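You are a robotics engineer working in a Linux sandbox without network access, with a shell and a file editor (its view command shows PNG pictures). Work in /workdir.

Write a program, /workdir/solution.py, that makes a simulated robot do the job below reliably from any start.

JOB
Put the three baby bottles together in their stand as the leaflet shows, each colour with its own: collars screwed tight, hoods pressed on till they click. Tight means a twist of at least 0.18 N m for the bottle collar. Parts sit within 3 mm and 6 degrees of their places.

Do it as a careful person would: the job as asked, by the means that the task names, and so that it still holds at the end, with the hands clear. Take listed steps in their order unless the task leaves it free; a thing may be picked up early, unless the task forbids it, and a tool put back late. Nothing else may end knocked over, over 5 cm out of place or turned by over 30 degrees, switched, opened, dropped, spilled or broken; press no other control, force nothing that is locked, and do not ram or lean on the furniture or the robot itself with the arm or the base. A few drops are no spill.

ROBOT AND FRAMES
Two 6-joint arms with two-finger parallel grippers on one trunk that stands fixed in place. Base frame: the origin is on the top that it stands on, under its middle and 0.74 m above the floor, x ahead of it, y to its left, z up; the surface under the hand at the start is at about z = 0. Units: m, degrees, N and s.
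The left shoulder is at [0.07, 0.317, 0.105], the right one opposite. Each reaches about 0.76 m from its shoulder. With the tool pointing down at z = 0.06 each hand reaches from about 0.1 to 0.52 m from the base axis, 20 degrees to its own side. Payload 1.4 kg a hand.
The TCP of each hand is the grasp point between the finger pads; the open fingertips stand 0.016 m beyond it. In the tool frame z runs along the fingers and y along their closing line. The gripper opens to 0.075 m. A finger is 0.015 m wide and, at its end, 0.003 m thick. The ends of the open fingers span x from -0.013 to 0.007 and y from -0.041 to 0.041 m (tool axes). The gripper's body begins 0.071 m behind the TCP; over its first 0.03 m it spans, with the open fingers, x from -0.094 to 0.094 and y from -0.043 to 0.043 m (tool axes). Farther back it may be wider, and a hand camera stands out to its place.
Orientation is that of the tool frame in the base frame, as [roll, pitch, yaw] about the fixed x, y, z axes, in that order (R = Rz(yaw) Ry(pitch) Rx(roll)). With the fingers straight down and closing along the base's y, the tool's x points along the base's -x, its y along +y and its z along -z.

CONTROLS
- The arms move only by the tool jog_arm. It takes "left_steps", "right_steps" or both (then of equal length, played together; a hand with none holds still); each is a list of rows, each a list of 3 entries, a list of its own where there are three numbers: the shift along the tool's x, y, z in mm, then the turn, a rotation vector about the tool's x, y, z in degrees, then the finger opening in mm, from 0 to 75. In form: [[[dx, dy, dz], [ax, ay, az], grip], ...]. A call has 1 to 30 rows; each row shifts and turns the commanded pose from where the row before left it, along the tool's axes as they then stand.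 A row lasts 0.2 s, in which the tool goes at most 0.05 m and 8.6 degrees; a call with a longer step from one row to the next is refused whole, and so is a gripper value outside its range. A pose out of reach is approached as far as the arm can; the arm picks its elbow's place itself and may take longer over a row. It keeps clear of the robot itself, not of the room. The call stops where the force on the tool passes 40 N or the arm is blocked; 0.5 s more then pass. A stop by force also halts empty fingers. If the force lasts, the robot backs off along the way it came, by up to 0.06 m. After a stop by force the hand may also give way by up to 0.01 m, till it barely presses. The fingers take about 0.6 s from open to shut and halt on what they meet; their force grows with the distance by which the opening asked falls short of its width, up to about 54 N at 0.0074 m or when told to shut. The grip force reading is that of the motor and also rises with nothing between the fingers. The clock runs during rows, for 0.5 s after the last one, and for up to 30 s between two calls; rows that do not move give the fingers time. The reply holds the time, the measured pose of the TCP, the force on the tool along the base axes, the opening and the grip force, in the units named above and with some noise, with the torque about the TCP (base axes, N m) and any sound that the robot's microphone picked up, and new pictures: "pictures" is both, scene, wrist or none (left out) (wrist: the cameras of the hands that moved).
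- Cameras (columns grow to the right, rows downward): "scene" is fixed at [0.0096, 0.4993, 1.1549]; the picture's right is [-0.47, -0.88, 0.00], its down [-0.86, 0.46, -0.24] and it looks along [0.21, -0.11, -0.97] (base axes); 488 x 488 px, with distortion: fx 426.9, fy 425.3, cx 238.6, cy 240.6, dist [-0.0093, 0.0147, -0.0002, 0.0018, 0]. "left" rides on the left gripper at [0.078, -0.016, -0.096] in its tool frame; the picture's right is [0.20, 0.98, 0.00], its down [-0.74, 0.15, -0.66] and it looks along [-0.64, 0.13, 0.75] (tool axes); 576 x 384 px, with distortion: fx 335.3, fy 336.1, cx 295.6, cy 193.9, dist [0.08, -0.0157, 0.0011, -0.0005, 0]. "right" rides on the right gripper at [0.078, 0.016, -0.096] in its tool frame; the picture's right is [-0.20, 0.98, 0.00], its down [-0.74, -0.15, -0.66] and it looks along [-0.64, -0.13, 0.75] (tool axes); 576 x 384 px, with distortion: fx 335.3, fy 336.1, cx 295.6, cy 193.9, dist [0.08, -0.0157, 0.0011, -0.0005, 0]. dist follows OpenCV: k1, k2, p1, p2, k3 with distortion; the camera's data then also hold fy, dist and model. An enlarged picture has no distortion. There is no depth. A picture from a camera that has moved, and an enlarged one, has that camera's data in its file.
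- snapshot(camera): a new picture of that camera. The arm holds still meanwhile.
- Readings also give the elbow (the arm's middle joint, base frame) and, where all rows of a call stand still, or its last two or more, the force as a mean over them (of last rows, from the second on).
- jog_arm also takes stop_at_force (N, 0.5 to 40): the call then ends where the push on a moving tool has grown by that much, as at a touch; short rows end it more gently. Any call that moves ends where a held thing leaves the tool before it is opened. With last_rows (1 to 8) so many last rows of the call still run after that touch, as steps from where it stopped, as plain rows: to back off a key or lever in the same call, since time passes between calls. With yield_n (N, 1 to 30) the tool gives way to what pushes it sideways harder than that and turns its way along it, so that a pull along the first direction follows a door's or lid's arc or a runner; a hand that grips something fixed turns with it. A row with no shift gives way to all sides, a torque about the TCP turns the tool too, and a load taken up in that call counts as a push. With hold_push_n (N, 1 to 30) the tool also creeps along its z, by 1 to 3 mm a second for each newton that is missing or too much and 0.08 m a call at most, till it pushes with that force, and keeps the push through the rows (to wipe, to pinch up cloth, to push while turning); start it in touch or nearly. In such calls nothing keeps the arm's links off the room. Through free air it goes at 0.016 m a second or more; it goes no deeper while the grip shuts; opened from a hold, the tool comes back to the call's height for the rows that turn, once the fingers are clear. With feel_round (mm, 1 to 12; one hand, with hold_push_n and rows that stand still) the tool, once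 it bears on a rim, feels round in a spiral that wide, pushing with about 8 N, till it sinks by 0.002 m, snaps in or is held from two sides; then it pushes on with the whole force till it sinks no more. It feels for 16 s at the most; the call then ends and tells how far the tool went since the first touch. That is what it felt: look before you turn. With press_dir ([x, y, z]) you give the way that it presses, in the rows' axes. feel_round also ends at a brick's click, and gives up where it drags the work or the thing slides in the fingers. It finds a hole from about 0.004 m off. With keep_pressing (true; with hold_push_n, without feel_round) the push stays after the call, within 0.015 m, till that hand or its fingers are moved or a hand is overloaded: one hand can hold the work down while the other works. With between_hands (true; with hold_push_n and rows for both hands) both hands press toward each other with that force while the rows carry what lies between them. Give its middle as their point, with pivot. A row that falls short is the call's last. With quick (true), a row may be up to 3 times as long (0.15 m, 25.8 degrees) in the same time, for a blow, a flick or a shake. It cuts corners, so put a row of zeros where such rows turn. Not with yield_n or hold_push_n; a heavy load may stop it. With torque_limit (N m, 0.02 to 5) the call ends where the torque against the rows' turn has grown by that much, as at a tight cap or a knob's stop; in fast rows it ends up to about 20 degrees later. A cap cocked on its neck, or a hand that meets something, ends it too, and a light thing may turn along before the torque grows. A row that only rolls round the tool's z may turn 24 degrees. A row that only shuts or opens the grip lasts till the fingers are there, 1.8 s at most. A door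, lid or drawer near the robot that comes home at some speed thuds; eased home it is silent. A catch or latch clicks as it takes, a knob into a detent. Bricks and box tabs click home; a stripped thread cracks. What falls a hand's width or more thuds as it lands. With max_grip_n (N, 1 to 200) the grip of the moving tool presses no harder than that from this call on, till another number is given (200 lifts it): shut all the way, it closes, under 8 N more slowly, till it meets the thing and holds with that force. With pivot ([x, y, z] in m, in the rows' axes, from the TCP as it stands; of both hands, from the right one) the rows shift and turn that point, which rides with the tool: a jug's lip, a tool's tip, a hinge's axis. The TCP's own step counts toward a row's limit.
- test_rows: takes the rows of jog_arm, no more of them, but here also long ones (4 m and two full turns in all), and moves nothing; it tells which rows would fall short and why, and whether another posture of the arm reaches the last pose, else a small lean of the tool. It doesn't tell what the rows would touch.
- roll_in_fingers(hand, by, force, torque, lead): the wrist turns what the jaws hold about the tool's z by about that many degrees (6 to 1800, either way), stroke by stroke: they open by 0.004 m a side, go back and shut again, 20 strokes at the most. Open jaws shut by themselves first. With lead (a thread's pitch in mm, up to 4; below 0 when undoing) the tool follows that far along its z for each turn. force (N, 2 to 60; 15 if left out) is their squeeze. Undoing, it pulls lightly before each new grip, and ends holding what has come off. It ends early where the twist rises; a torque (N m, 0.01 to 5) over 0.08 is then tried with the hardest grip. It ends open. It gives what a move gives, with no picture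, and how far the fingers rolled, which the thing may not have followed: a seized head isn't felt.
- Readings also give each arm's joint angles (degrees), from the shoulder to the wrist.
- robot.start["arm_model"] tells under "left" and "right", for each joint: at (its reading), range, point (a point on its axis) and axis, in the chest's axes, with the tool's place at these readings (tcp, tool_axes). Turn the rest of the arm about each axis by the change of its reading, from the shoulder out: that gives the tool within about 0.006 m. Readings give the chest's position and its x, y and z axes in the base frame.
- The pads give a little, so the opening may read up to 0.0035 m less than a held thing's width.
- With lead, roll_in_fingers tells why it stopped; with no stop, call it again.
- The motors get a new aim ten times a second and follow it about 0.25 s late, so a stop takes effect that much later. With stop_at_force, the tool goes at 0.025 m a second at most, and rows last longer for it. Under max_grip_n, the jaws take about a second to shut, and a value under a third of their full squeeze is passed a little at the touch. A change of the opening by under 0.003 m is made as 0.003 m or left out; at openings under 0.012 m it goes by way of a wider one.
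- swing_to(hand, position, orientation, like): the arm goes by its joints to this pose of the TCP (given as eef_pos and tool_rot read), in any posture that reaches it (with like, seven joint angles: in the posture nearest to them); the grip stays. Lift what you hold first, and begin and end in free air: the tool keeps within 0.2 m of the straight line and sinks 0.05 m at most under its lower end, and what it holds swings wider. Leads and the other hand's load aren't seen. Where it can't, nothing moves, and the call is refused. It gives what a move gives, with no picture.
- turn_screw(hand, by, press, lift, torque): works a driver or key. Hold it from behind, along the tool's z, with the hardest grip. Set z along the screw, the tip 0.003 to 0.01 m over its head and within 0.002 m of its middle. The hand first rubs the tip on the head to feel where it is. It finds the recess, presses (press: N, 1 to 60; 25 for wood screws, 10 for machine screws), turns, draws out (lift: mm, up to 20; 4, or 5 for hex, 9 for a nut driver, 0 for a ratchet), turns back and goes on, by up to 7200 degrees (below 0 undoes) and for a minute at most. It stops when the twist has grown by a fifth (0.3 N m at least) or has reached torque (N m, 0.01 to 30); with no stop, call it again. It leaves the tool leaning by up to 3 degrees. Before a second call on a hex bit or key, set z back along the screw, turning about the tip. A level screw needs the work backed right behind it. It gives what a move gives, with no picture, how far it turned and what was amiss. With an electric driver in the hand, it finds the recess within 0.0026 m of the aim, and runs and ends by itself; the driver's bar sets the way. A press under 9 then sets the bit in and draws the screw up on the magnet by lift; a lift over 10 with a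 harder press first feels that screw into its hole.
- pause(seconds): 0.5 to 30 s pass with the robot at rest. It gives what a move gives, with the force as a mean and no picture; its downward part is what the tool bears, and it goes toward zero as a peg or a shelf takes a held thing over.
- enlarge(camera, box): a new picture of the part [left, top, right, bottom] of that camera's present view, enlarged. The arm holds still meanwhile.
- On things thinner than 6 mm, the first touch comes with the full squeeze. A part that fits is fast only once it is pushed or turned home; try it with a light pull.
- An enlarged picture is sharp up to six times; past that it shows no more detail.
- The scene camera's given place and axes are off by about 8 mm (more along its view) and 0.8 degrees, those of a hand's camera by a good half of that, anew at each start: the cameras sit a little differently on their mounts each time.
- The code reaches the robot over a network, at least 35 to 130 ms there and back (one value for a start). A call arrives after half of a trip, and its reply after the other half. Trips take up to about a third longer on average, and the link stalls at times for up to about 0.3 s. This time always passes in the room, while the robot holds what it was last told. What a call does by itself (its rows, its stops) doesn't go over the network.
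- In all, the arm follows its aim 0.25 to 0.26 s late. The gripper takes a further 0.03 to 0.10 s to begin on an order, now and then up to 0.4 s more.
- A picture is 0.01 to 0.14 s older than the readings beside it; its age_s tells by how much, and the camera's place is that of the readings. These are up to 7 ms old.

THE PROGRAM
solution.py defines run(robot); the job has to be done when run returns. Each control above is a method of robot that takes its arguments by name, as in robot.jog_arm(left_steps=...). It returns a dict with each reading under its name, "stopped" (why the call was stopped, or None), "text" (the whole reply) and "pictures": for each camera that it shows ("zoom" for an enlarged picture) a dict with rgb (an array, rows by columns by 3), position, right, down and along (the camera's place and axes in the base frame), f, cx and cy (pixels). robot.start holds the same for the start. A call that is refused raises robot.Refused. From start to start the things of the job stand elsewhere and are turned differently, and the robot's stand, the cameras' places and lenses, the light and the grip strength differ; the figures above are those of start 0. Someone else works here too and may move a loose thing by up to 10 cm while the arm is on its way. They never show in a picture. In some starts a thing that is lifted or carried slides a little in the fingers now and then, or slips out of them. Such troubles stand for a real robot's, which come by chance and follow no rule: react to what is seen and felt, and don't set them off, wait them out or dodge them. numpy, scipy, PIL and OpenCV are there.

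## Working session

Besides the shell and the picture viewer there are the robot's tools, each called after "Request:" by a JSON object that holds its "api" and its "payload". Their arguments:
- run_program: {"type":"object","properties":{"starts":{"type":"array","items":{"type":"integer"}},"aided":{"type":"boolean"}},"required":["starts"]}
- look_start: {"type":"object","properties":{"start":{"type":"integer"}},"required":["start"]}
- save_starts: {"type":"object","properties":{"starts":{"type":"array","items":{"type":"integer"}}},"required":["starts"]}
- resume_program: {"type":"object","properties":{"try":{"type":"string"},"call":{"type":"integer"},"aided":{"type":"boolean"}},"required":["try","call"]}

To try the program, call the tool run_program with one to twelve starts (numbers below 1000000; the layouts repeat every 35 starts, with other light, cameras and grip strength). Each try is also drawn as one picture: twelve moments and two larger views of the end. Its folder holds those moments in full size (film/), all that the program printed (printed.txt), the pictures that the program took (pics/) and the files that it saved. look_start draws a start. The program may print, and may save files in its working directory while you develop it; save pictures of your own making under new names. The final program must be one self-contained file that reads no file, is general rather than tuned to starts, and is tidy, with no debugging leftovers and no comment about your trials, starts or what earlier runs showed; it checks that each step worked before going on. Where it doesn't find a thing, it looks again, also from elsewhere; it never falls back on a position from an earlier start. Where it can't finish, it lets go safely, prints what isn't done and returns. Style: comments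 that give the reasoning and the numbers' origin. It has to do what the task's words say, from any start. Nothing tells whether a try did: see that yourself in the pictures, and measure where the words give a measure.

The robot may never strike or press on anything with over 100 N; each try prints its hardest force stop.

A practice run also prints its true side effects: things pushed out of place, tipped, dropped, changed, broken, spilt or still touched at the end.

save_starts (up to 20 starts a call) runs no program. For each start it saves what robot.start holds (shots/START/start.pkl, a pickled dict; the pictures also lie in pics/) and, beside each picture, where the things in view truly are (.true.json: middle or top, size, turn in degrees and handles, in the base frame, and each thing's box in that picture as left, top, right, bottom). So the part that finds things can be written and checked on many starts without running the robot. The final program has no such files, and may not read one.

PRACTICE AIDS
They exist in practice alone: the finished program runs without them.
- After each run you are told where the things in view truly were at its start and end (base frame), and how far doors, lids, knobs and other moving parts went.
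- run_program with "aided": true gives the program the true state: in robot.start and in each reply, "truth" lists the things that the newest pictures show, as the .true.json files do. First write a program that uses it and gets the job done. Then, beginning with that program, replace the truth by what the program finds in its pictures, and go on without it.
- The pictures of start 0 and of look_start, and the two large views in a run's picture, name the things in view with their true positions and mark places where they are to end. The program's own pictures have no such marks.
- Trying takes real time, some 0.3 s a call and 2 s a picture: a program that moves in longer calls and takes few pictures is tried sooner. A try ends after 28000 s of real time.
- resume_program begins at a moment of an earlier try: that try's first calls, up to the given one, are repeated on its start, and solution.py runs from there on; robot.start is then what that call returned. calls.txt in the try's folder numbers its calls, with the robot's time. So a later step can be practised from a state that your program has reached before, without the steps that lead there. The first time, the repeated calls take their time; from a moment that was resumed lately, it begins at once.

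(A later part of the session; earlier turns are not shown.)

```bash
cd /workdir; cat src/20_sight.py
```

```text
# ------------------------------------------------------------------------------ pictures
# Colours are told by their tint, log(R/G) and log(B/G), taken against that of the wooden top, so
# that neither the light nor a camera's cast matters. Of the tint's two parts, `cold` runs from
# pink to green and `deep` from blue over grey and wood to yellow.

GRIPPER_ROW = 335                                   # from this row on the hand sees its own body


def tint(rgb):
    light = np.log(rgb + 4)
    return light[..., [0, 2]] - light[..., 1:2]


def blur(image, width):
    return cv2.GaussianBlur(image.astype(np.float32), (0, 0), width)


def sample(image, at):
    at = at.astype(np.float32)
    return cv2.remap(image, at[..., 0], at[..., 1], cv2.INTER_LINEAR, borderMode=cv2.BORDER_REPLICATE)


def wood_tint(views):
    """The commonest of the brownish tints."""
    pixels = np.concatenate([blur(view.rgb, 1.5)[::3, ::3].reshape(-1, 3) for view in views])
    counts, reds, blues = np.histogram2d(*tint(pixels[pixels[:, 1] > 50]).T, 120, [[0, .6], [-.8, -.2]])
    i, j = np.unravel_index(blur(counts, 4).argmax(), counts.shape)
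    return np.float32([reds[i] + .0025, blues[j] + .0025])


def undistorted(picture):
    """The picture as a plain pinhole camera would take it, and which of its pixels are real."""
    lens = np.array([[picture["f"], 0, picture["cx"]], [0, picture["fy"], picture["cy"]], [0, 0, 1]])
    plain = lens.copy()
    plain[1, 1] = picture["f"]
    maps = cv2.initUndistortRectifyMap(lens, np.array(picture["dist"], float), None, plain,
                                       picture["rgb"].shape[1::-1], cv2.CV_32FC1)
    real = cv2.remap(np.ones(maps[0].shape, np.uint8), *maps, cv2.INTER_NEAREST)
    real[GRIPPER_ROW:] = 0
    return (cv2.remap(picture["rgb"], *maps, cv2.INTER_CUBIC, borderMode=cv2.BORDER_REPLICATE),
            cv2.erode(real, np.ones((7, 7)), borderValue=0))


class View:
    """A hand camera's picture, with the arm's readings at that moment."""

    def __init__(self, arm, picture):
        self.arm, self.motors, self.slack, self.opening = arm, arm.motors, arm.slack.copy(), arm.opening
        self.f, self.centre = picture["f"], np.array([picture["cx"], picture["cy"]])
        self.rgb, self.real = undistorted(picture)

    def developed(self):
        """A copy that also tells how much each pixel looks like each of the parts' colours."""
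        view = copy(self)
        view.develop()
        return view

    def develop(self):
        self.image = blur(self.rgb, .7)
        red, blue = np.moveaxis(tint(self.image) - self.arm.wood, -1, 0)
        self.cold, self.deep = cold, deep = -.87 * red - .48 * blue, .48 * red - .87 * blue
        self.fingers = self.finger_mask()
        lit = ramp(self.image.max(2), 18, 35)
        # A teat is only 0.02 to 0.05 colder than the wood and the boards, so their level is taken locally.
        smooth, level = blur(cold, 1.8), np.zeros((96, 144), np.float32)
        small, usable = smooth[::4, ::4], ((self.image[..., 1] > 50) & ~self.fingers)[::4, ::4]
        for band in (.03, .02, .012, .012):
            plain = usable & (small - level < band) & (level - small < .02 + band / 3)
            level = blur(small * plain, 8) / (blur(plain, 8) + 1e-3)
        above = smooth - cv2.resize(level, cold.shape[::-1])
        self.likeness = {name: (lit * like).astype(np.float32) for name, like in {
            "green": ramp(cold - .6 * np.maximum(deep, 0), .1, .45) * ramp(deep, -.6, -.45),
            "pink": ramp(-cold, .08, .32),
            "yellow": ramp(deep, .2, .6) * ramp(cold, .03, .15),
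            "blue": ramp(-deep, .38, .58) * ramp(cold, 0, .05) * ramp(-cold, -.45, -.3),
            "beige": ramp(above, .005, .024) * ramp(-above, -.14, -.09) * ramp(deep, -.24, -.14)
            * ramp(-deep, -.4, -.28)}.items()}

    def finger_mask(self):
        place, axes = self.arm.camera()
        mask = np.zeros_like(self.real)
        for flip in ([1, 1, 1], [1, -1, 1]):
            for piece in FINGER_PIECES:
                corners = self.pixel(((piece.points + [0, self.opening / 2, 0]) * flip - place) @ axes)
                cv2.fillConvexPoly(mask, cv2.convexHull(corners.round().astype(np.int32)), 1)
        return cv2.dilate(mask, np.ones((7, 7))) >= self.real

    def pose(self, faults=None):
        """The camera's true place and axes, for one set of faults or a stack of them."""
        arm = self.arm
        faults = arm.faults if faults is None else faults
        p, R = forward(arm.foot(faults), self.motors + joint_error(self.motors, self.slack, faults))
        place, axes = arm.camera(faults)
        return p + apply(R, place), R @ axes

    def pixel(self, points):
        return points[..., :2] / np.maximum(points[..., 2:], .01) * self.f + self.centre

    def ray(self, pixels):
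        return np.concatenate([(pixels - self.centre) / self.f, np.ones(pixels.shape[:-1] + (1,))], -1)

    def covers(self, pixels):
        return sample(self.real, pixels[None])[0] > 0

    def hidden(self, points):
        place, axes = self.arm.camera()
        return behind_fingers(place, points @ axes.T + place, self.opening)


# ------------------------------------------------------------------------------ fitting a part to a picture
# Here things are given in the camera's frame. A part's edges are of three sorts: its RIM against
# the background, a CREASE between two of its faces, and a printed LINE.

RIM, CREASE, LINE = range(3)
GOOD = .5                                           # share of edges that must match; true fits get 0.7 to 1
Edges = namedtuple("Edges", "points pixels normals lengths sorts share")
Sighting = namedtuple("Sighting", "thing covariance score share")


def cast(thing, rays, outlines=OUTLINE):
    """Depth at which each ray meets the part's skin from outside (inf if not), and which piece of it."""
    inward = np.linalg.inv(thing.axes())
    (ox, oy, oz), (dx, dy, dz) = -inward @ thing.place, inward @ rays.T
    outline = np.array(outlines[thing.kind])[..., None] / 1000
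    (r0, h0), (r1, h1) = outline[:-1].swapaxes(0, 1), outline[1:].swapaxes(0, 1)
    h1 = np.where(h0 == h1, h0 + 1e-5, h1)          # a flat face is a very blunt cone
    slope = (r1 - r0) / (h1 - h0)
    apex = r0 + slope * (oz - h0)
    a, b = dx * dx + dy * dy - (slope * dz) ** 2, ox * dx + oy * dy - apex * slope * dz
    with np.errstate(all="ignore"):
        t = (-b - np.sign(h1 - h0) * np.sqrt(b * b - a * (ox * ox + oy * oy - apex * apex))) / a
        h = oz + t * dz
        t = np.where(((h - h0) * (h - h1) <= 0) & (t > 0), t, np.inf)
    return t.min(0), t.argmin(0)


def edges_of(view, thing, others):
    """Points on the edges that the part shows, past the fingers and the other things."""
    axes = thing.axes()
    eye, outline = np.linalg.solve(axes, -thing.place), np.array(OUTLINE[thing.kind]) / 1000
    printed = np.array(PRINTED.get(thing.kind, [])).reshape(-1, 2) / 1000
    points, strokes = [], []                        # each point stands for a short stroke of its edge
    for r, h in [*np.unique(outline[outline[:, 0] > 0], axis=0), *printed]:
        count = int(r / .0005) + 6
        x, y = np.cos(np.arange(count) * 2 * np.pi / count), np.sin(np.arange(count) * 2 * np.pi / count)
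        if thing.kind == "bottle":                  # its far side is too pale through the plastic
            x, y = np.array([x, y])[:, x * eye[0] + y * eye[1] > r]
        points.append(np.c_[r * x, r * y, h + 0 * x])
        strokes.append(np.c_[-y, x, 0 * x] * 2 * np.pi * r / count)
    sorts = np.repeat([RIM] * (len(points) - len(printed)) + [LINE] * len(printed), [len(p) for p in points])
    for (r0, h0), (r1, h1) in zip(outline, outline[1:]):
        grazing = (r0 + (r1 - r0) / (h1 - h0 + 1e-9) * (eye[2] - h0)) / (np.hypot(*eye[:2]) + 1e-9)
        count = int(np.hypot(r1 - r0, h1 - h0) / .0025) + 1
        for side in (1, -1) if abs(grazing) < 1 else ():
            out = about(2, np.arctan2(eye[1], eye[0]) + side * np.arccos(grazing))[:, 0]
            stroke = ((r1 - r0) * out + (h1 - h0) * UP) / count
            points.append(r0 * out + h0 * UP + (np.arange(count)[:, None] + .5) * stroke)
            strokes.append(np.tile(stroke, (count, 1)))
    points, strokes = thing.place + np.concatenate(points) @ axes.T, np.concatenate(strokes) @ axes.T
    sorts = np.r_[sorts, np.full(len(points) - len(sorts), RIM)]
    if not len(points):
        return Edges(*[np.zeros(0)] * 5, 0)
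    pixels = view.pixel(points)
    along = view.pixel(points + strokes / 2) - view.pixel(points - strokes / 2)
    lengths, normals, depth = norm(along, axis=1), unit(along[:, ::-1] * [1, -1]), points[:, 2]

    # A ray just on either side of each point tells what sort of edge it lies on, if any.
    aside = normals * np.maximum(.3, .00012 * view.f / depth)[:, None]
    reach, piece = (x.reshape(2, -1) for x in cast(thing, view.ray(np.r_[pixels - aside, pixels + aside])))
    hit, faces = np.isfinite(reach), unit(np.diff(outline, axis=0))
    normals[hit[1] & ~hit[0]] *= -1
    front = reach.min(0) > depth - .004
    rim = (hit[0] != hit[1]) & front & (sorts == RIM)
    crease = hit.all(0) & front & (reach.min(0) < depth + .004) & (sorts == RIM)
    crease &= ((faces[piece[0]] * faces[piece[1]]).sum(1) < .8) | (reach.max(0) > depth + .01)
    sorts[crease] = CREASE
    whole = lengths[rim].sum() + 1e-9
    if thing.kind == "bottle":                      # end on, hardly anything of it shows
        whole /= max(ramp(np.hypot(*unit(eye - MIDDLE["bottle"] * UP)[:2]), .2, .5), .01)
    keep = (rim | crease | (sorts == LINE) & ~hit.any(0)) & view.covers(pixels) & (depth > .02)
    keep[keep] = ~view.hidden(points[keep])
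    for other in others:
        if keep.any() and angle_between(unit(other.middle()), unit(thing.middle())) < (
                .075 / norm(other.middle()) + .065 / norm(thing.middle())):
            at = np.nonzero(keep)[0]
            beyond = cast(other, view.ray(pixels[at] + 3 * normals[at]))[0]
            keep[at] = cast(other, view.ray(pixels[at] - 2 * normals[at]), COVER)[0] > depth[at] - .002
            if other.colour == thing.colour:
                sorts[at[np.isfinite(beyond) & (sorts[at] == RIM)]] = CREASE
    share = lengths[rim & keep].sum() / whole
    return Edges(points[keep], pixels[keep], normals[keep], lengths[keep], sorts[keep], share)


def edge_evidence(view, edges, colour, span, faint):
    """Along each edge point's normal: where the picture has edges, and how well they suit."""
    steps = np.arange(-span - 3, span + 3.1, .5)
    across, sorts = edges.normals[:, None, ::-1] * [1, -1], edges.sorts[:, None]
    at = edges.pixels[:, None] + steps[:, None] * edges.normals[:, None]

    def profile(image):
        return (sample(image, at - 1.5 * across) + sample(image, at) + sample(image, at + 1.5 * across)) / 3

    rgb, like = profile(view.image), profile(view.likeness[colour])
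    change = norm(rgb[:, 7:-5] - rgb[:, 5:-7], axis=2)
    contrast = change / (rgb[:, 6:-6].mean(2) + 25)
    inside, outside = like[:, 1:-11], like[:, 11:-1]
    # A teat's edge against wood has a third of the contrast of the coloured parts' edges.
    sharp = np.minimum(contrast / (.06 if colour == "beige" else .18), 1) * .8 + .2 * np.minimum(2 * contrast, 1)
    suits = np.where(sorts == RIM, np.maximum(inside - outside, np.maximum(.1 * inside, .45 * faint)) * sharp,
                     .6 * np.maximum(np.minimum(inside, outside), .6 * faint) * np.minimum(contrast / .2, 1))
    if (sorts == LINE).any():
        ink = profile({"yellow": .6 * view.deep + .4 * view.cold, "green": view.cold, "pink": -view.cold}[colour])
        ridge = ink[:, 6:-6] - np.maximum(ink[:, 1:-11], ink[:, 11:-1])
        suits = np.where(sorts == LINE, .8 * ramp(ridge, .01, .08), suits)
        change = np.where(sorts == LINE, ink[:, 6:-6], change)
    before, here, after = change[:, :-2], change[:, 1:-1], change[:, 2:]
    between = .25 * np.clip((before - after) / np.minimum(before - 2 * here + after, -1e-9), -1, 1)
    return steps[7:-7] + between, suits[:, 1:-1] * ((here >= after) & (here > before))


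def edge_rates(view, edges, thing):
    """How far each edge point moves along its normal per change of the thing's state."""
    points, normals = edges.points, edges.normals
    pull = np.c_[normals, -(normals * points[:, :2]).sum(1) / points[:, 2]] * view.f / points[:, 2:]
    return np.c_[pull, np.cross(np.cross(points - thing.place, pull), thing.axis)]


def best_shift(view, edges, colour, reach, faint):
    """The shift in the picture that puts the most of the part's colour just inside its rim."""
    rim = np.nonzero(edges.sorts == RIM)[0][::2]
    step = max(1.5, reach / 12)
    grid = np.stack(np.meshgrid(*2 * [np.arange(-12, 13) * step]), -1).reshape(-1, 1, 2)
    grid = grid[norm(grid[:, 0], axis=1) <= reach]

    def sides(image, wide):
        return [sample(image, edges.pixels[rim] + grid + way * wide * edges.normals[rim]) for way in (-1, 1)]

    gain = sum(np.subtract(*sides(view.likeness[colour], wide)) for wide in (1 + step / 2, 2 + 1.5 * step))
    if faint:
        inside, outside = sides(view.image, .5 + step / 2)
        gain += 2 * ramp(norm(inside - outside, axis=2) / (inside.mean(2) + 25), .03, .15)
    return grid[np.argmax(gain @ edges.lengths[rim] * (1 - .3 * (norm(grid[:, 0], axis=1) / reach) ** 2)), 0]


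def fit(view, guess, covariance, others=(), faint=False):
    """Draw a guess with this covariance onto the picture's edges. None if too little of it shows.
    For a part whose tint is `faint`, any edge counts for something."""
    thing = guess.carried(np.zeros(3), np.eye(3))
    scale = view.f / max(thing.middle()[2], .03)
    belief = np.linalg.inv(4 * covariance + guess.spread(.003, rad(4)))
    for stage, span in enumerate((0, 7, 5, 3.5, 2.5)):
        edges = edges_of(view, thing, others)
        if (edges.sorts == RIM).sum() < 8:
            return None
        rates = edge_rates(view, edges, thing)
        if stage == 0:
            doubt = np.sqrt(np.einsum("ij,jk,ik->i", rates, covariance, rates)[edges.sorts == RIM].mean())
            thing.place += np.r_[best_shift(view, edges, thing.colour, np.clip(3 * doubt, 4, 50), faint) / scale, 0]
            continue
        span *= max(1, scale / 1800)
        offsets, suits = edge_evidence(view, edges, thing.colour, round(span), faint)
        change = np.zeros(6)
        # Each point is drawn to the edges near it, and "near" narrows from round to round.
        for near in span * np.array([.6, .4, .3, .22]):
            off = offsets - (rates @ change)[:, None]
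            pulls = suits * np.exp(-.5 * (off / near) ** 2)
            total = pulls.sum(1) + .15
            weights = np.minimum(edges.lengths, 4) / 12 / total / near ** 2      # one independent value in 12 px
            information = rates.T @ (rates * (weights * pulls.sum(1))[:, None]) + belief
            change = np.linalg.solve(information, rates.T @ (weights * (pulls * offsets).sum(1))
                                     + belief @ (guess.state() - thing.state()))
        thing.nudge(change)
    matched = (np.minimum(2 * suits, 1) * (abs(off) < 1 + .0003 * scale)).max(1)
    counts = edges.lengths * np.array([1, .15, .3])[edges.sorts]
    # The outlines and the lens are good to about 0.2 mm across the view and 0.6 % along it;
    # the width of squeezed rubber tells little of its distance.
    floor = thing.spread(.0002 + .25 / scale, rad(.8))
    floor[:3, :3] += np.outer(thing.middle(), thing.middle()) * (.006 + .03 * thing.dent.any()) ** 2
    floor[3:, 3:] += np.outer(thing.axis, thing.axis)
    return Sighting(thing, np.linalg.inv(information) + floor, matched @ counts / counts.sum(), edges.share)


def silhouette(view, thing, step=2):
    """A grid of pixels round the part, and which of them it covers."""
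    middle = thing.middle()
    reach = {"vent": .068, "teat": .033}.get(thing.kind, .042) * view.f * norm(middle) / middle[2] ** 2
    ticks = np.arange(-reach, reach, max(step, reach / 22))
    grid = view.pixel(middle) + np.stack(np.meshgrid(ticks, ticks), -1)
    return grid, np.isfinite(cast(thing, view.ray(grid.reshape(-1, 2)))[0]).reshape(grid.shape[:2])


def tilted(tilt, count):
    """Axes at this tilt (degrees), spread evenly all round."""
    return list(about(2, 2 * np.pi * np.arange(count) / count) @ about(1, rad(tilt)) @ UP)


def resting_axes(kind, dropped):
    """The ways in which a part may lie about: upright, with one side up on a board's edge, on its
    side, or on its head."""
    axes = [UP] + tilted(18, 6 * (kind in ("teat", "collar", "hood")))
    if kind in ("bottle", "vent") or dropped and kind != "ring":
        axes += tilted(LYING.get(kind, 90), 16)
    return axes + [-UP] * (dropped and kind in ("vent", "collar", "hood"))


def any_axes(kind):
    """Axes some 25 degrees apart, for a part that has caught on something in its fall."""
    tilts = np.arange(0, 91 if kind == "bottle" else 181, 22.5)     # a bottle's band is the same both ways
    return [axis for tilt in tilts for axis in tilted(tilt, max(round(16 * np.sin(rad(tilt))), 1))]


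def apparent_size(view, thing):
    grid, covered = silhouette(view, thing)
    return covered.sum() * (grid[0, 1, 0] - grid[0, 0, 0]) ** 2


def overlap(view, thing, patch, centre=None):
    """Common share of a patch and a part's silhouette; given the patch's centre, the part is
    first moved onto it."""
    grid, covered = silhouette(view, thing)
    size, area = covered.sum() * (grid[0, 1, 0] - grid[0, 0, 0]) ** 2, patch.sum()
    if not .22 * size < area < 2.5 * size:
        return 0
    if centre is not None:
        shift = centre - grid[covered].mean(0)
        grid, thing.place = grid + shift, thing.place + np.r_[shift * thing.middle()[2] / view.f, 0]
    common = sample(patch, grid)[covered].mean() * size
    return common / (size + area - common)


def evenness(view, thing):
    """Over a teat the tint varies by under 0.02; over print and patterned cloth, by 0.03 and more."""
    grid, covered = silhouette(view, thing)
    covered &= sample(np.uint8(view.fingers), grid) == 0
    return ramp(-sample(view.cold, grid)[covered].std(), -.05, -.02) if covered.any() else 0


def identify(view, patch, centre, colour, known, dropped):
    """The sighting that best accounts for a coloured patch, if any does."""
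    (p, R), merit, best = view.pose(), 0, None
    ray = R @ view.ray(centre)
    spot = p - ray * p[2] / min(ray[2], -1e-3)
    faint = colour == "beige"                       # on wood, only a teat's lit side has a tint of its own
    # Parts lie on the table. If none fits well there, a dropped one may have caught on something.
    cases = [(kind, False) for kind in KINDS[colour] if norm(spot - p) < .6 and -.1 < spot[0] < .8]
    cases += [(kind, True) for kind, _ in cases if (colour, kind) in dropped]
    for kind, caught in cases:
        if caught and merit > .8:
            break
        guesses = []
        for axis in any_axes(kind) if caught else resting_axes(kind, (colour, kind) in dropped):
            thing = Thing(kind, colour, np.zeros(3), axis)
            thing.place[2] = BOARD / 2 - thing.lowest()[2]
            way = ray * (thing.middle()[2] - p[2]) / ray[2]
            thing.place += p + way - thing.middle()
            if caught:                              # as near as the patch's size says, up to a stack's height
                nearer = 1 - np.sqrt(apparent_size(view, thing.within(p, R)) / patch.sum())
                thing.place -= way * np.clip(nearer, 0, min(.14 / abs(way[2]), .7))
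            thing = thing.within(p, R)
            guesses.append((overlap(view, thing, patch, centre) + .1 * (axis[2] > .99 and not caught), thing))
        for common, thing in sorted(guesses, key=lambda guess: -guess[0])[:4 + 2 * caught]:
            spread = thing.spread(np.array([.003, .003, .012]), rad(8))
            sighting = common > (.25 if faint else .35) and fit(view, thing, spread, known, faint)
            if sighting and sighting.share > .6:
                common = overlap(view, sighting.thing, patch)
                common = common ** .3 * evenness(view, sighting.thing) if faint else common ** .5
                if sighting.score * common - .1 * caught > merit:
                    merit, best = sighting.score * common - .1 * caught, sighting
    return best if merit > GOOD else None


def discover(view, known, wanted, dropped):
    """Sightings of parts in the coloured patches that the known things do not account for."""
    found = []
    for colour in sorted({colour for colour, _ in wanted}):
        # A teat's patch is ragged, and streaks in the wood are as pale as it, though narrow.
        smooth, narrow, levels = (2.5, 7, (.55, .28)) if colour == "beige" else (1, 2, (.5,))
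        like = blur(view.likeness[colour], smooth) * ~view.fingers
        for level in levels:
            for thing in known + [sighting.thing for sighting in found]:
                if thing.colour == colour:
                    grid, covered = silhouette(view, thing)
                    for x, y in grid[covered]:
                        cv2.circle(like, (round(x), round(y)), int(grid[0, 1, 0] - grid[0, 0, 0]) + 3, 0, -1)
            patches = cv2.morphologyEx(np.uint8(like > level), cv2.MORPH_OPEN, np.ones((narrow, narrow)))
            _, labels, boxes, centres = cv2.connectedComponentsWithStats(patches)
            sightings = [identify(view, np.float32(labels == i), centres[i], colour, known, dropped)
                         for i in np.nonzero(boxes[:, cv2.CC_STAT_AREA] > 150)[0] if i]
            found += [sighting for sighting in sightings if sighting and (colour, sighting.thing.kind) in wanted]
    return found


def mount_misfit(views):
    """The fingers are the one dark thing that stays put in all of an arm's pictures. Returns a
    function of the faults: how far (px) their modelled outline lies from that dark patch's."""
    view = views[0]
    grey = np.percentile([v.rgb.mean(2) for v in views], 70, axis=0).astype(np.float32)
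    low, high = cv2.erode(grey, np.ones((7, 7))), cv2.dilate(grey, np.ones((7, 7)))
    dark = np.uint8(np.where(high > 1.7 * low, 2 * grey < low + high, grey < .55 * np.median(grey[:100])))
    dark = cv2.morphologyEx(dark, cv2.MORPH_CLOSE, np.ones((5, 5)))
    outside = blur(cv2.distanceTransform(1 - dark, cv2.DIST_L2, 0) - cv2.distanceTransform(dark, cv2.DIST_L2, 0), 1)
    z = np.r_[16, 16, np.arange(14, -40, -4)]
    x0, x1, y0, y1 = (np.interp(-z, -FINGER[:, 0], FINGER[:, i]) for i in (1, 2, 3, 4))
    ridges = np.r_[np.c_[x0, y0, z], np.c_[x1, y1, z]] / 1000 + [0, view.opening / 2, 0]
    ridges = np.r_[ridges, ridges * [1, -1, 1]]

    def misfit(faults):
        place, axes = view.arm.camera(faults)
        pixels = view.pixel((ridges - place) @ axes)
        distances = map_coordinates(outside, pixels.T[::-1], order=1, mode="nearest")
        return distances * ramp(GRIPPER_ROW - pixels[:, 1], 0, 20)

    return misfit
```

```bash
cd /workdir; cat src/30_world.py src/40_plan.py
```

```text
# ------------------------------------------------------------------------------ what is where

CELL = .003
SURE = 1.2                                          # credit that no single picture can give


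class World:
    """One Kalman filter over both arms' faults and all things' places and axes. Each sighting thus
    both finds a thing and calibrates the arm, and the newest one counts most where the hand now is."""

    def __init__(self, arms):
        self.arms, self.things = arms, []
        self.covariance = block_diag(fault_covariance(), fault_covariance())
        self.looked_from = {arm: arm.motors for arm in arms}
        self.last_seen = {}                         # where each sort of part last went missing
        self.leaflet = 1, 0, 0                      # x of its foot, least and most y; once they are known
        self.dropped = set()                        # the sorts that may lie any way up

    def rows(self, member):
        size = len(FAULT_SPREAD)
        if member in self.arms:
            return size * self.arms.index(member) + np.arange(size)
        return 2 * size + 6 * self.things.index(member) + np.arange(6)

    def add(self, thing, shift, tilt):
        self.things.append(thing)
        self.covariance = block_diag(self.covariance, thing.spread(shift, tilt))

    def remove(self, thing):
        for axis in (0, 1):
            self.covariance = np.delete(self.covariance, self.rows(thing), axis)
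        self.things.remove(thing)

    def lose(self, thing):
        if thing.rested or thing.holder:
            place = thing.holder.pose()[0] if thing.holder else thing.place
            self.last_seen.setdefault((thing.colour, thing.kind), []).append(place)
        self.remove(thing)

    def renew(self, thing, pose, shift, tilt, holder=None):
        """Start a thing afresh at the pose of another."""
        self.remove(thing)
        thing.place, thing.axis, thing.dent, thing.holder = pose.place, pose.axis, pose.dent, holder
        self.add(thing, shift, tilt)

    def shake(self, things, shift, tilt=0.):
        """These things may have been moved a little, all as one."""
        rows = np.concatenate([self.rows(thing) for thing in things])
        self.covariance[np.ix_(rows, rows)] += np.tile(things[0].spread(shift, tilt), (len(things),) * 2)

    def joined(self, rates):
        whole = np.zeros((len(next(iter(rates.values()))), len(self.covariance)))
        for member, rate in rates.items():
            whole[:, self.rows(member)] = rate
        return whole

    def learn(self, rates, misfit, noise, limit=np.inf):
        """Take in a measurement that misses its forecast by `misfit` and changes with the members at
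        these rates. One that is off by many times the spread counts less; beyond `limit`, not at all."""
        rates = self.joined(rates)
        shared = self.covariance @ rates.T
        spread = rates @ shared + noise
        surprise = misfit @ np.linalg.solve(spread, misfit)
        if surprise > limit:
            return False
        gain = np.linalg.solve(spread * max(1, surprise / (6 + 2 * len(misfit))), shared.T).T
        self.covariance = self.covariance - gain @ shared.T
        self.covariance = (self.covariance + self.covariance.T) / 2
        change = gain @ misfit
        for arm in self.arms:
            arm.faults = arm.faults + change[self.rows(arm)]
        for thing in self.things:
            thing.nudge(change[self.rows(thing)])
        return True

    def learn_mount(self, views):
        """Where the fingers show tells how the camera sits on the hand."""
        arm, misfit, mount = views[0].arm, mount_misfit(views), slice(MOUNT_SHIFT.start, MOUNT_TURN.stop)
        spread, x = FAULT_SPREAD[mount], np.zeros(6)

        def residuals(x):
            return np.r_[misfit(np.r_[np.zeros(mount.start), x * spread, 0, 0, 0]) / 2, x]

        def rates(x):
            return np.array([residuals(x + e) - residuals(x - e) for e in .02 * np.eye(6)]).T / .04

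        for softness in (10, 3, .7):
            best = least_squares(residuals, x, rates, loss="cauchy", f_scale=softness)
            x = best.x
        arm.faults[mount], rows = x * spread, self.rows(arm)[mount]
        information = best.jac.T @ best.jac + np.eye(6)
        self.covariance[np.ix_(rows, rows)] = np.linalg.inv(information) * np.outer(spread, spread)

    def rest(self, thing):
        """A loose thing touches the table or a board; a ring stands level on its plate."""
        thing.rested = True
        if thing.kind == "ring":
            misfit = np.r_[BOARD, 0, 0] - thing.state()[2:5]
            self.learn({thing: np.eye(6)[2:5]}, misfit, np.diag([.0003, .002, .002]) ** 2, 60)
            return
        r, h, z = thing.lowest()
        rate = np.r_[UP, -r * unit(thing.axis[:2]), h]
        self.learn({thing: rate[None]}, np.array([BOARD / 2 - z]), np.array([[.004 ** 2]]), 16)

    def tie(self, thing, base, height, shift, tilt):
        """The thing sits on the other's axis at this height, within a shift and a tilt."""
        rate = np.eye(6) + height * np.eye(6, k=3)
        self.learn({thing: np.eye(6), base: -rate}, rate @ base.state() - thing.state(),
                   np.diag(np.r_[shift, tilt, tilt, 1] ** 2))

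    def forecast(self, view, thing):
        """The thing in the camera's frame, and how that changes with the arm's faults and its own state."""
        arm, small = view.arm, 1e-5
        faults = arm.faults + np.r_[[0 * arm.faults], small * np.eye(len(arm.faults))]
        p, R = arm.camera(faults) if thing.holder else view.pose(faults)
        states = np.c_[apply(R.swapaxes(1, 2), thing.place - p), thing.axis @ R]
        return thing.within(p[0], R[0]), {arm: (states[1:] - states[0]).T / small, thing: block_diag(R[0].T, R[0].T)}

    def take_in(self, view, thing, sighting, limit):
        guess, rates = self.forecast(view, thing)
        return self.learn(rates, sighting.thing.state() - guess.state(), sighting.covariance, limit)

    def in_view(self, view):
        """The things in front of the camera, each in the camera's frame."""
        pose, camera = view.pose(), view.arm.camera()
        seen = {t: t.within(*camera if t.holder else pose) for t in self.things if t.holder in (None, view.arm)}
        return {t: s for t, s in seen.items() if .03 < s.middle()[2] and norm(s.middle()) < .6
                and (abs(s.middle()[:2]) - .03 < s.middle()[2] * view.centre / view.f).all()}

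    def drift(self, view):
        """What was learnt of the wander fades over some 30 degrees of the joints' way."""
        arm, rows = view.arm, self.rows(view.arm)[WANDER]
        kept = np.exp(-norm(view.motors - self.looked_from[arm]) / rad(30) - .01)
        self.looked_from[arm], arm.faults[WANDER] = view.motors, kept * arm.faults[WANDER]
        self.covariance[rows] *= kept
        self.covariance[:, rows] *= kept
        self.covariance[rows, rows] += (1 - kept ** 2) * FAULT_SPREAD[WANDER] ** 2

    def two_faced(self, thing):
        """Whether it may be the other way round. The band of a lying bottle is the same both ways, and so
        nearly is the outline of a fallen collar or hood; only printed lines and inner edges tell."""
        fallen = thing.kind in ("collar", "hood") and (thing.colour, thing.kind) in self.dropped
        return not (thing.holder or thing.seated) and (fallen or thing.kind == "bottle" and thing.axis[2] < .5)

    def track(self, view, thing):
        """Follow a known thing into a view: its score, 0 if it is missing, None if it is hidden."""
        guess, rates = self.forecast(view, thing)
        rates = self.joined(rates)
        others = [seen for t, seen in self.in_view(view).items() if t is not thing]
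        faint = thing.kind == "teat" or bool(thing.holder)          # a held part lies in the hand's shadow
        sighting = fit(view, guess, rates @ self.covariance @ rates.T, others, faint)
        if not sighting or sighting.share < .25:
            return None
        taken = sighting.score >= GOOD and self.take_in(view, thing, sighting, 60)
        if not taken and sighting.score > .8 and sighting.share > .5 and not (thing.seated or thing.holder):
            self.shake([thing], .01, rad(10))       # plain to see but a little way off: it has rolled or been nudged
            taken = self.take_in(view, thing, sighting, 60)
        if not taken:
            if sighting.share < (.6 if sighting.score > .15 else .4):
                return None
            thing.credit -= SURE * sighting.share * ramp(-norm(guess.middle()), -.6, -.35)
            return 0
        # Seen from near by, true parts match by 0.8 or more, and other things by 0.67 at the most.
        thing.best = max(thing.best, sighting.score * min(sighting.share + .2, 1))
        proven = thing.best > .72 or thing.credit > SURE or thing.seated
        thing.credit = min(thing.credit + sighting.score * sighting.share, 1.9 * SURE if proven else SURE)
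        if self.two_faced(thing):
            twin = fit(view, sighting.thing.reversed(), sighting.covariance * 1e-6, others)
            thing.sense += (sighting.score - twin.score) * sighting.share if twin else 0
            if thing.sense < 0:
                thing.sense *= -1
                self.renew(thing, thing.reversed(), .003, rad(4))
        return sighting.score

    def missing(self):
        """The sorts of part of which not all are known for sure."""
        sure = [(t.colour, t.kind) for t in self.things if t.credit > SURE or t.seated or t.holder]
        return {(colour, kind) for colour in KINDS for kind in KINDS[colour]
                if sure.count((colour, kind)) < (3 if kind in ("vent", "teat") else 1)}

    def study(self, view, covered=()):
        """Bring everything up to date from a view; returns what `track` said of each thing."""
        self.drift(view)
        # The plainest things come first, so that the faint ones are sought in a narrow place.
        order = sorted(self.in_view(view), key=lambda t: (not t.holder, t.kind in ("bottle", "teat"), -t.credit))
        shown = {thing: self.track(view, thing) for thing in order if thing not in covered}
        # A loose thing that fits poorly may be of another kind, or tilted: it is sought anew.
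        poor = [t for t, score in shown.items() if score is not None and not (t.seated or t.holder)
                and score < .8 and t.best < .9]
        wanted = self.missing() | {(t.colour, kind) for t in poor for kind in KINDS[t.colour]}
        known = [seen for t, seen in self.in_view(view).items()
                 if t not in poor and shown.get(t) != 0 or t.seated or t.holder]
        for sighting in discover(view, known, wanted, self.dropped):
            thing = sighting.thing.carried(*view.pose())
            rivals = [t for t in self.things if not t.holder and t.colour == thing.colour
                      and norm(t.middle() - thing.middle()) < .028]
            if all(not t.seated and (shown.get(t) == 0 or sighting.score > max(shown.get(t) or 0, t.best - .05) + .06)
                   for t in rivals):
                for rival in rivals:
                    self.remove(rival)
                self.add(thing, .1, 1)
                self.take_in(view, thing, sighting, np.inf)
                thing.credit = thing.best = sighting.score * sighting.share
        self.weed()
        return shown

    def weed(self):
        """Forget what was missed too often, what has turned out to be in the very place of a surer
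        thing, and the leaflet's drawings: those seem to lie in or behind it."""
        foot, y_low, y_high = self.leaflet
        for thing in [t for t in self.things if not (t.seated or t.holder)]:
            x, y, z = thing.middle()
            double = any(t is not thing and not t.holder and t.colour == thing.colour
                         and (t.seated or t.credit >= thing.credit) and norm(t.middle() - thing.middle()) < .012
                         for t in self.things)
            if double or x > foot + .17 or x - z * np.tan(rad(30)) > foot + .004 and y_low + .015 < y < y_high - .015:
                self.remove(thing)
            elif thing.credit < .1:
                self.lose(thing)
            elif thing.credit > SURE and not thing.rested:
                self.rest(thing)


class Table:
    """What the pictures show of the top itself, averaged over all views on a grid of 3 mm: where it
    is bare wood, how deep its tint is, and where it is black at the height of the pegs' holes."""

    def __init__(self):
        self.cells = np.stack(np.meshgrid(np.arange(0, .7, CELL), np.arange(-.9, .92, CELL), indexing="ij"), -1)
        self.sums, self.counts = np.zeros((2, 3) + self.cells.shape[:2], np.float32)

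    def add(self, view):
        p, R = view.pose()
        grey = view.image.mean(2)
        wood = (abs(view.cold) < .07) & (abs(view.deep) < .2)
        around = cv2.medianBlur(grey.astype(np.uint8), 25)
        hole = ramp(1 - grey / (around + 5.), .45, .65) * (blur(wood, 6) < .5)
        for layer, (z, image) in enumerate(((0, wood), (0, np.clip(view.deep, -.25, .1)), (PEG_TOP, hole))):
            points = (self.cells - p[:2]) @ R[:2] + (z - p[2]) * R[2]
            pixels = view.pixel(points)
            usable = sample(np.float32(~view.fingers), pixels) * (norm(points, axis=-1) < .5)
            self.sums[layer] += usable * sample(np.float32(image), pixels)
            self.counts[layer] += usable

    def mean(self, layer):
        return self.sums[layer] / (self.counts[layer] + .5)

    def spots(self, radius):
        """Places 3 cm apart with bare wood all round."""
        clearing = CELL * cv2.distanceTransform(np.uint8(self.mean(0) > .5), cv2.DIST_L2, 0)
        return self.cells[::10, ::10][clearing[::10, ::10] > radius]

    def leaflet(self, middle):
        """The leaflet's foot, 0.42 m long and roughly behind the stand, is a step from the wood's tint
        to the paper's. Returns its x and its least and most y, with room for its being askew."""
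        x, y = np.moveaxis(self.cells, -1, 0)
        deep = blur(self.mean(1), 1)
        step = np.clip(np.roll(deep, 4, 0) - np.roll(deep, -4, 0), 0, .15)
        best = np.argmax(cv2.blur(step, (round(.42 / CELL), 3)) * (x > .42) * (x < .62) * (abs(y - middle) < .11))
        return x.flat[best] - .008, y.flat[best] - .222, y.flat[best] + .222

    def pegs(self, things, leaflet):
        """The row of three black spots that is not made of collars, print or the robot's screws."""
        black = np.minimum(blur(self.mean(2), 1), .3)
        x, y = np.moveaxis(self.cells, -1, 0)
        black[(x < .12) | (x > leaflet[0] - .03) & (y > leaflet[1]) & (y < leaflet[2]) | (y < leaflet[1])] = 0
        for thing in things:
            if thing.kind == "collar":
                black[norm(self.cells - thing.place[:2], axis=-1) < .045] = 0
        rows = []
        for step in PEG_PITCH * about(2, rad(np.arange(0, 180, 1.5)))[:, :2, 0]:
            shift = np.round(step / CELL).astype(int)
            total = black + np.roll(black, shift, (0, 1)) + np.roll(black, -shift, (0, 1))
            rows.append((total.max(), self.cells.reshape(-1, 2)[total.argmax()] + np.outer([-1, 0, 1], step)))
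        return max(rows, key=lambda row: row[0])[1]


# ------------------------------------------------------------------------------ keeping clear
# The hand is a heap of balls in tool axes, the things in the room are cylinders.

LINK = .045                                         # half the thickness of the arm's links
PARKED = {"left": rad([75, -25, 105, 80, 0, 0]), "right": rad([-75, -25, 105, 80, 0, 0])}     # folded, facing out


def link_balls(foot, q):
    """Both sides of the shoulder, points along the upper arm and the forearm, the wrist, and the motor
    that stands 9 cm out from it."""
    points, axes, _ = chain(foot, q)
    along = np.array([.25, .5, .75, 1])[:, None]
    balls = [points[..., 1:2, :] + [[-.02], [.02]] * axes[..., 1:2, :]]
    balls += [points[..., i, None, :] * (1 - along) + points[..., i + 1, None, :] * along for i in (1, 2)]
    return np.concatenate(balls + [points[..., 4:5, :] - [[0], [.06]] * axes[..., 4:5, :]], -2)


def guarded(gap):
    """What a gap to the robot itself is worth: its own guard now and then stops a move up to 3 cm short."""
    return gap - .012 * ramp(gap, .006, .03)


class Room:
    """What an arm has to keep clear of: things, pegs (x, y), rods of the robot (end, end, radius), the
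    leaflet (x of its foot, least and most y), the wall on the right (its y) and all below the floor."""

    def __init__(self, things, pegs=(), rods=(), leaflet=(np.inf, 0, 0), wall=-np.inf, floor=0):
        rows = [(*t.at((low + high) / 2000), *t.axis, r / 1000, (high - low) / 2000)
                for t in things for r, low, high in BULK[t.kind]]
        rows += [(*peg, PEG_TOP / 2, *UP, PEG_RADIUS + .002, PEG_TOP / 2) for peg in pegs]
        rows += [(*(a + b) / 2, *unit(b - a), r, norm(b - a) / 2) for a, b, r in rods]
        self.of_robot = np.arange(len(rows)) >= len(rows) - len(rods)
        self.solids, self.leaflet, self.wall, self.floor = np.array(rows), leaflet, wall, floor

    def gap(self, points, radii, most=.035):
        """The least free space (up to `most`) round each set of balls in a stack; not the floor's."""
        x_foot, y_low, y_high = self.leaflet
        x, y, z = np.moveaxis(points, -1, 0)
        # The leaflet leans back by 30 degrees and is 0.27 m high; the back wall is 0.17 m behind its foot.
        gaps = np.maximum(np.maximum((x_foot - x) * .87 + z * .5, z - .28), np.maximum(y_low - y, y - y_high))
        gaps = np.minimum(gaps, np.minimum(x_foot + .15 - x, y - self.wall))
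        gaps = np.minimum(gaps - radii, most).reshape(-1)
        flat, radii = points.reshape(-1, 3), np.broadcast_to(radii, x.shape).reshape(-1)
        reach = np.hypot(self.solids[:, 6], self.solids[:, 7]) + most + .012
        near = ((self.solids[:, :3] > flat.min(0) - LINK - reach[:, None])
                & (self.solids[:, :3] < flat.max(0) + LINK + reach[:, None])).all(1)
        solids, reach = self.solids[near], reach[near]
        apart = (flat * flat).sum(1)[:, None] - 2 * flat @ solids[:, :3].T + (solids[:, :3] ** 2).sum(1)
        i, j = np.nonzero(apart < (reach + radii[:, None]) ** 2)
        v, solid = flat[i] - solids[j, :3], solids[j]
        h = (v * solid[:, 3:6]).sum(1)
        out, over = np.sqrt(np.maximum(apart[i, j] - h * h, 0)) - solid[:, 6], abs(h) - solid[:, 7]
        d = np.minimum(np.maximum(out, over), 0) + np.hypot(np.maximum(out, 0), np.maximum(over, 0)) - radii[i]
        np.minimum.at(gaps, i, np.where(self.of_robot[near][j], guarded(d), d))
        return gaps.reshape(x.shape).min(-1)

    def gap_at(self, foot, q, balls):
        """Free space round arm and hand in each of these postures, also to the floor and the arm itself."""
        if len(q) > 200:
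            return np.r_[self.gap_at(foot, q[:200], balls), self.gap_at(foot, q[200:], balls)]
        p, R = forward(foot, q)
        hand, links = p[:, None] + balls[:, :3] @ R.swapaxes(1, 2), link_balls(foot, q)
        own = np.min([norm(hand - links[:, k, None], axis=-1) for k in range(5)], 0) - .05 - balls[:, 3]
        links = links[:, 4:]
        # The fingertips have to come down to the table; `ease` sees to it that they stay above.
        low = hand[..., 2] + .02 * (norm(balls[:, :3], axis=1) < .06)
        height = np.minimum((low - balls[:, 3]).min(1), links[..., 2].min(1) - LINK) - self.floor
        around = self.gap(np.concatenate([hand, links], 1), np.r_[balls[:, 3], [LINK] * links.shape[1]])
        return np.min([guarded(own).min(1), height, around], 0)


def steps_between(q0, q1, shift, angle):
    """Postures on the joints' straight way, no farther apart than a shift and a turn of the tool."""
    fine = np.linspace(0, 1, 25)
    p, R = forward(0, q0 + fine[:, None] * (q1 - q0))
    cost = np.maximum(norm(np.diff(p, axis=0), axis=1) / shift,
                      norm(turn_of(R[:-1].swapaxes(1, 2) @ R[1:]), axis=1) / angle)
    cost = np.r_[0, np.cumsum(np.maximum(cost, abs(q1 - q0).max() / 24 / (1.5 * angle)) + 1e-9)]
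    t = np.interp(np.linspace(0, cost[-1], int(cost[-1]) + 2), cost, fine)
    return q0 + t[1:, None] * (q1 - q0)


def route(arm, q1, room, margin=.025):
    """Corners of a way with `margin` of free space; near its ends, with what the ends have."""
    q0, foot, balls = arm.posture(), arm.foot(), arm.balls()
    ends = room.gap_at(foot, np.array([q0, q1]), balls)
    tips = forward(foot, np.array([q0, q1]))[0]

    def clear(a, b):
        q = steps_between(a, b, .015, .1)
        away = norm(forward(foot, q)[0][:, None] - tips, axis=-1)
        needed = np.minimum((ends - .002 + .2 * away).min(1), margin)
        return all((room.gap_at(foot, q[i::3], balls) >= needed[i::3]).all() for i in range(min(3, len(q))))

    if clear(q0, q1):
        return [q1]
    # Corners are drawn round the straight way, with the arm more or less folded and raised.
    along, folded, stray = CHANCE.uniform(size=(3, 1000, 1))
    corners = q0 + np.clip(1.4 * along - .2, 0, 1) * (q1 - q0)
    corners += folded ** 2 * (PARKED[arm.side] - corners) * [0, 1, 1, .5, 0, 0]
    corners += stray * CHANCE.normal([0, -.2, -.15, -.1, 0, 0], [.25, .35, .35, .4, .25, .25], corners.shape)
    corners = corners[arm.leeway(corners) > .05]
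    corners = corners[room.gap_at(foot, corners, balls) > margin]
    detours = norm(corners - q0, axis=1) + norm(corners - q1, axis=1)
    trees = [[q0]], [[q1]]                          # the free ways found so far from either end
    for q in corners[np.argsort(detours + CHANCE.exponential(.3, len(corners)))][:200]:
        ways = []
        for tree in trees:
            near = sorted(tree[1:], key=lambda way: norm(way[-1] - q) + .3 * len(way))[:2]
            ways.append(next((way + [q] for way in tree[:1] + near if clear(way[-1], q)), []))
            tree += [ways[-1]] * bool(ways[-1])
        if all(ways):
            return ways[0][1:] + ways[1][-2::-1]
    if margin > .02:
        return route(arm, q1, room, .012)
    raise Trouble(f"no free way for the {arm.side} arm")
```

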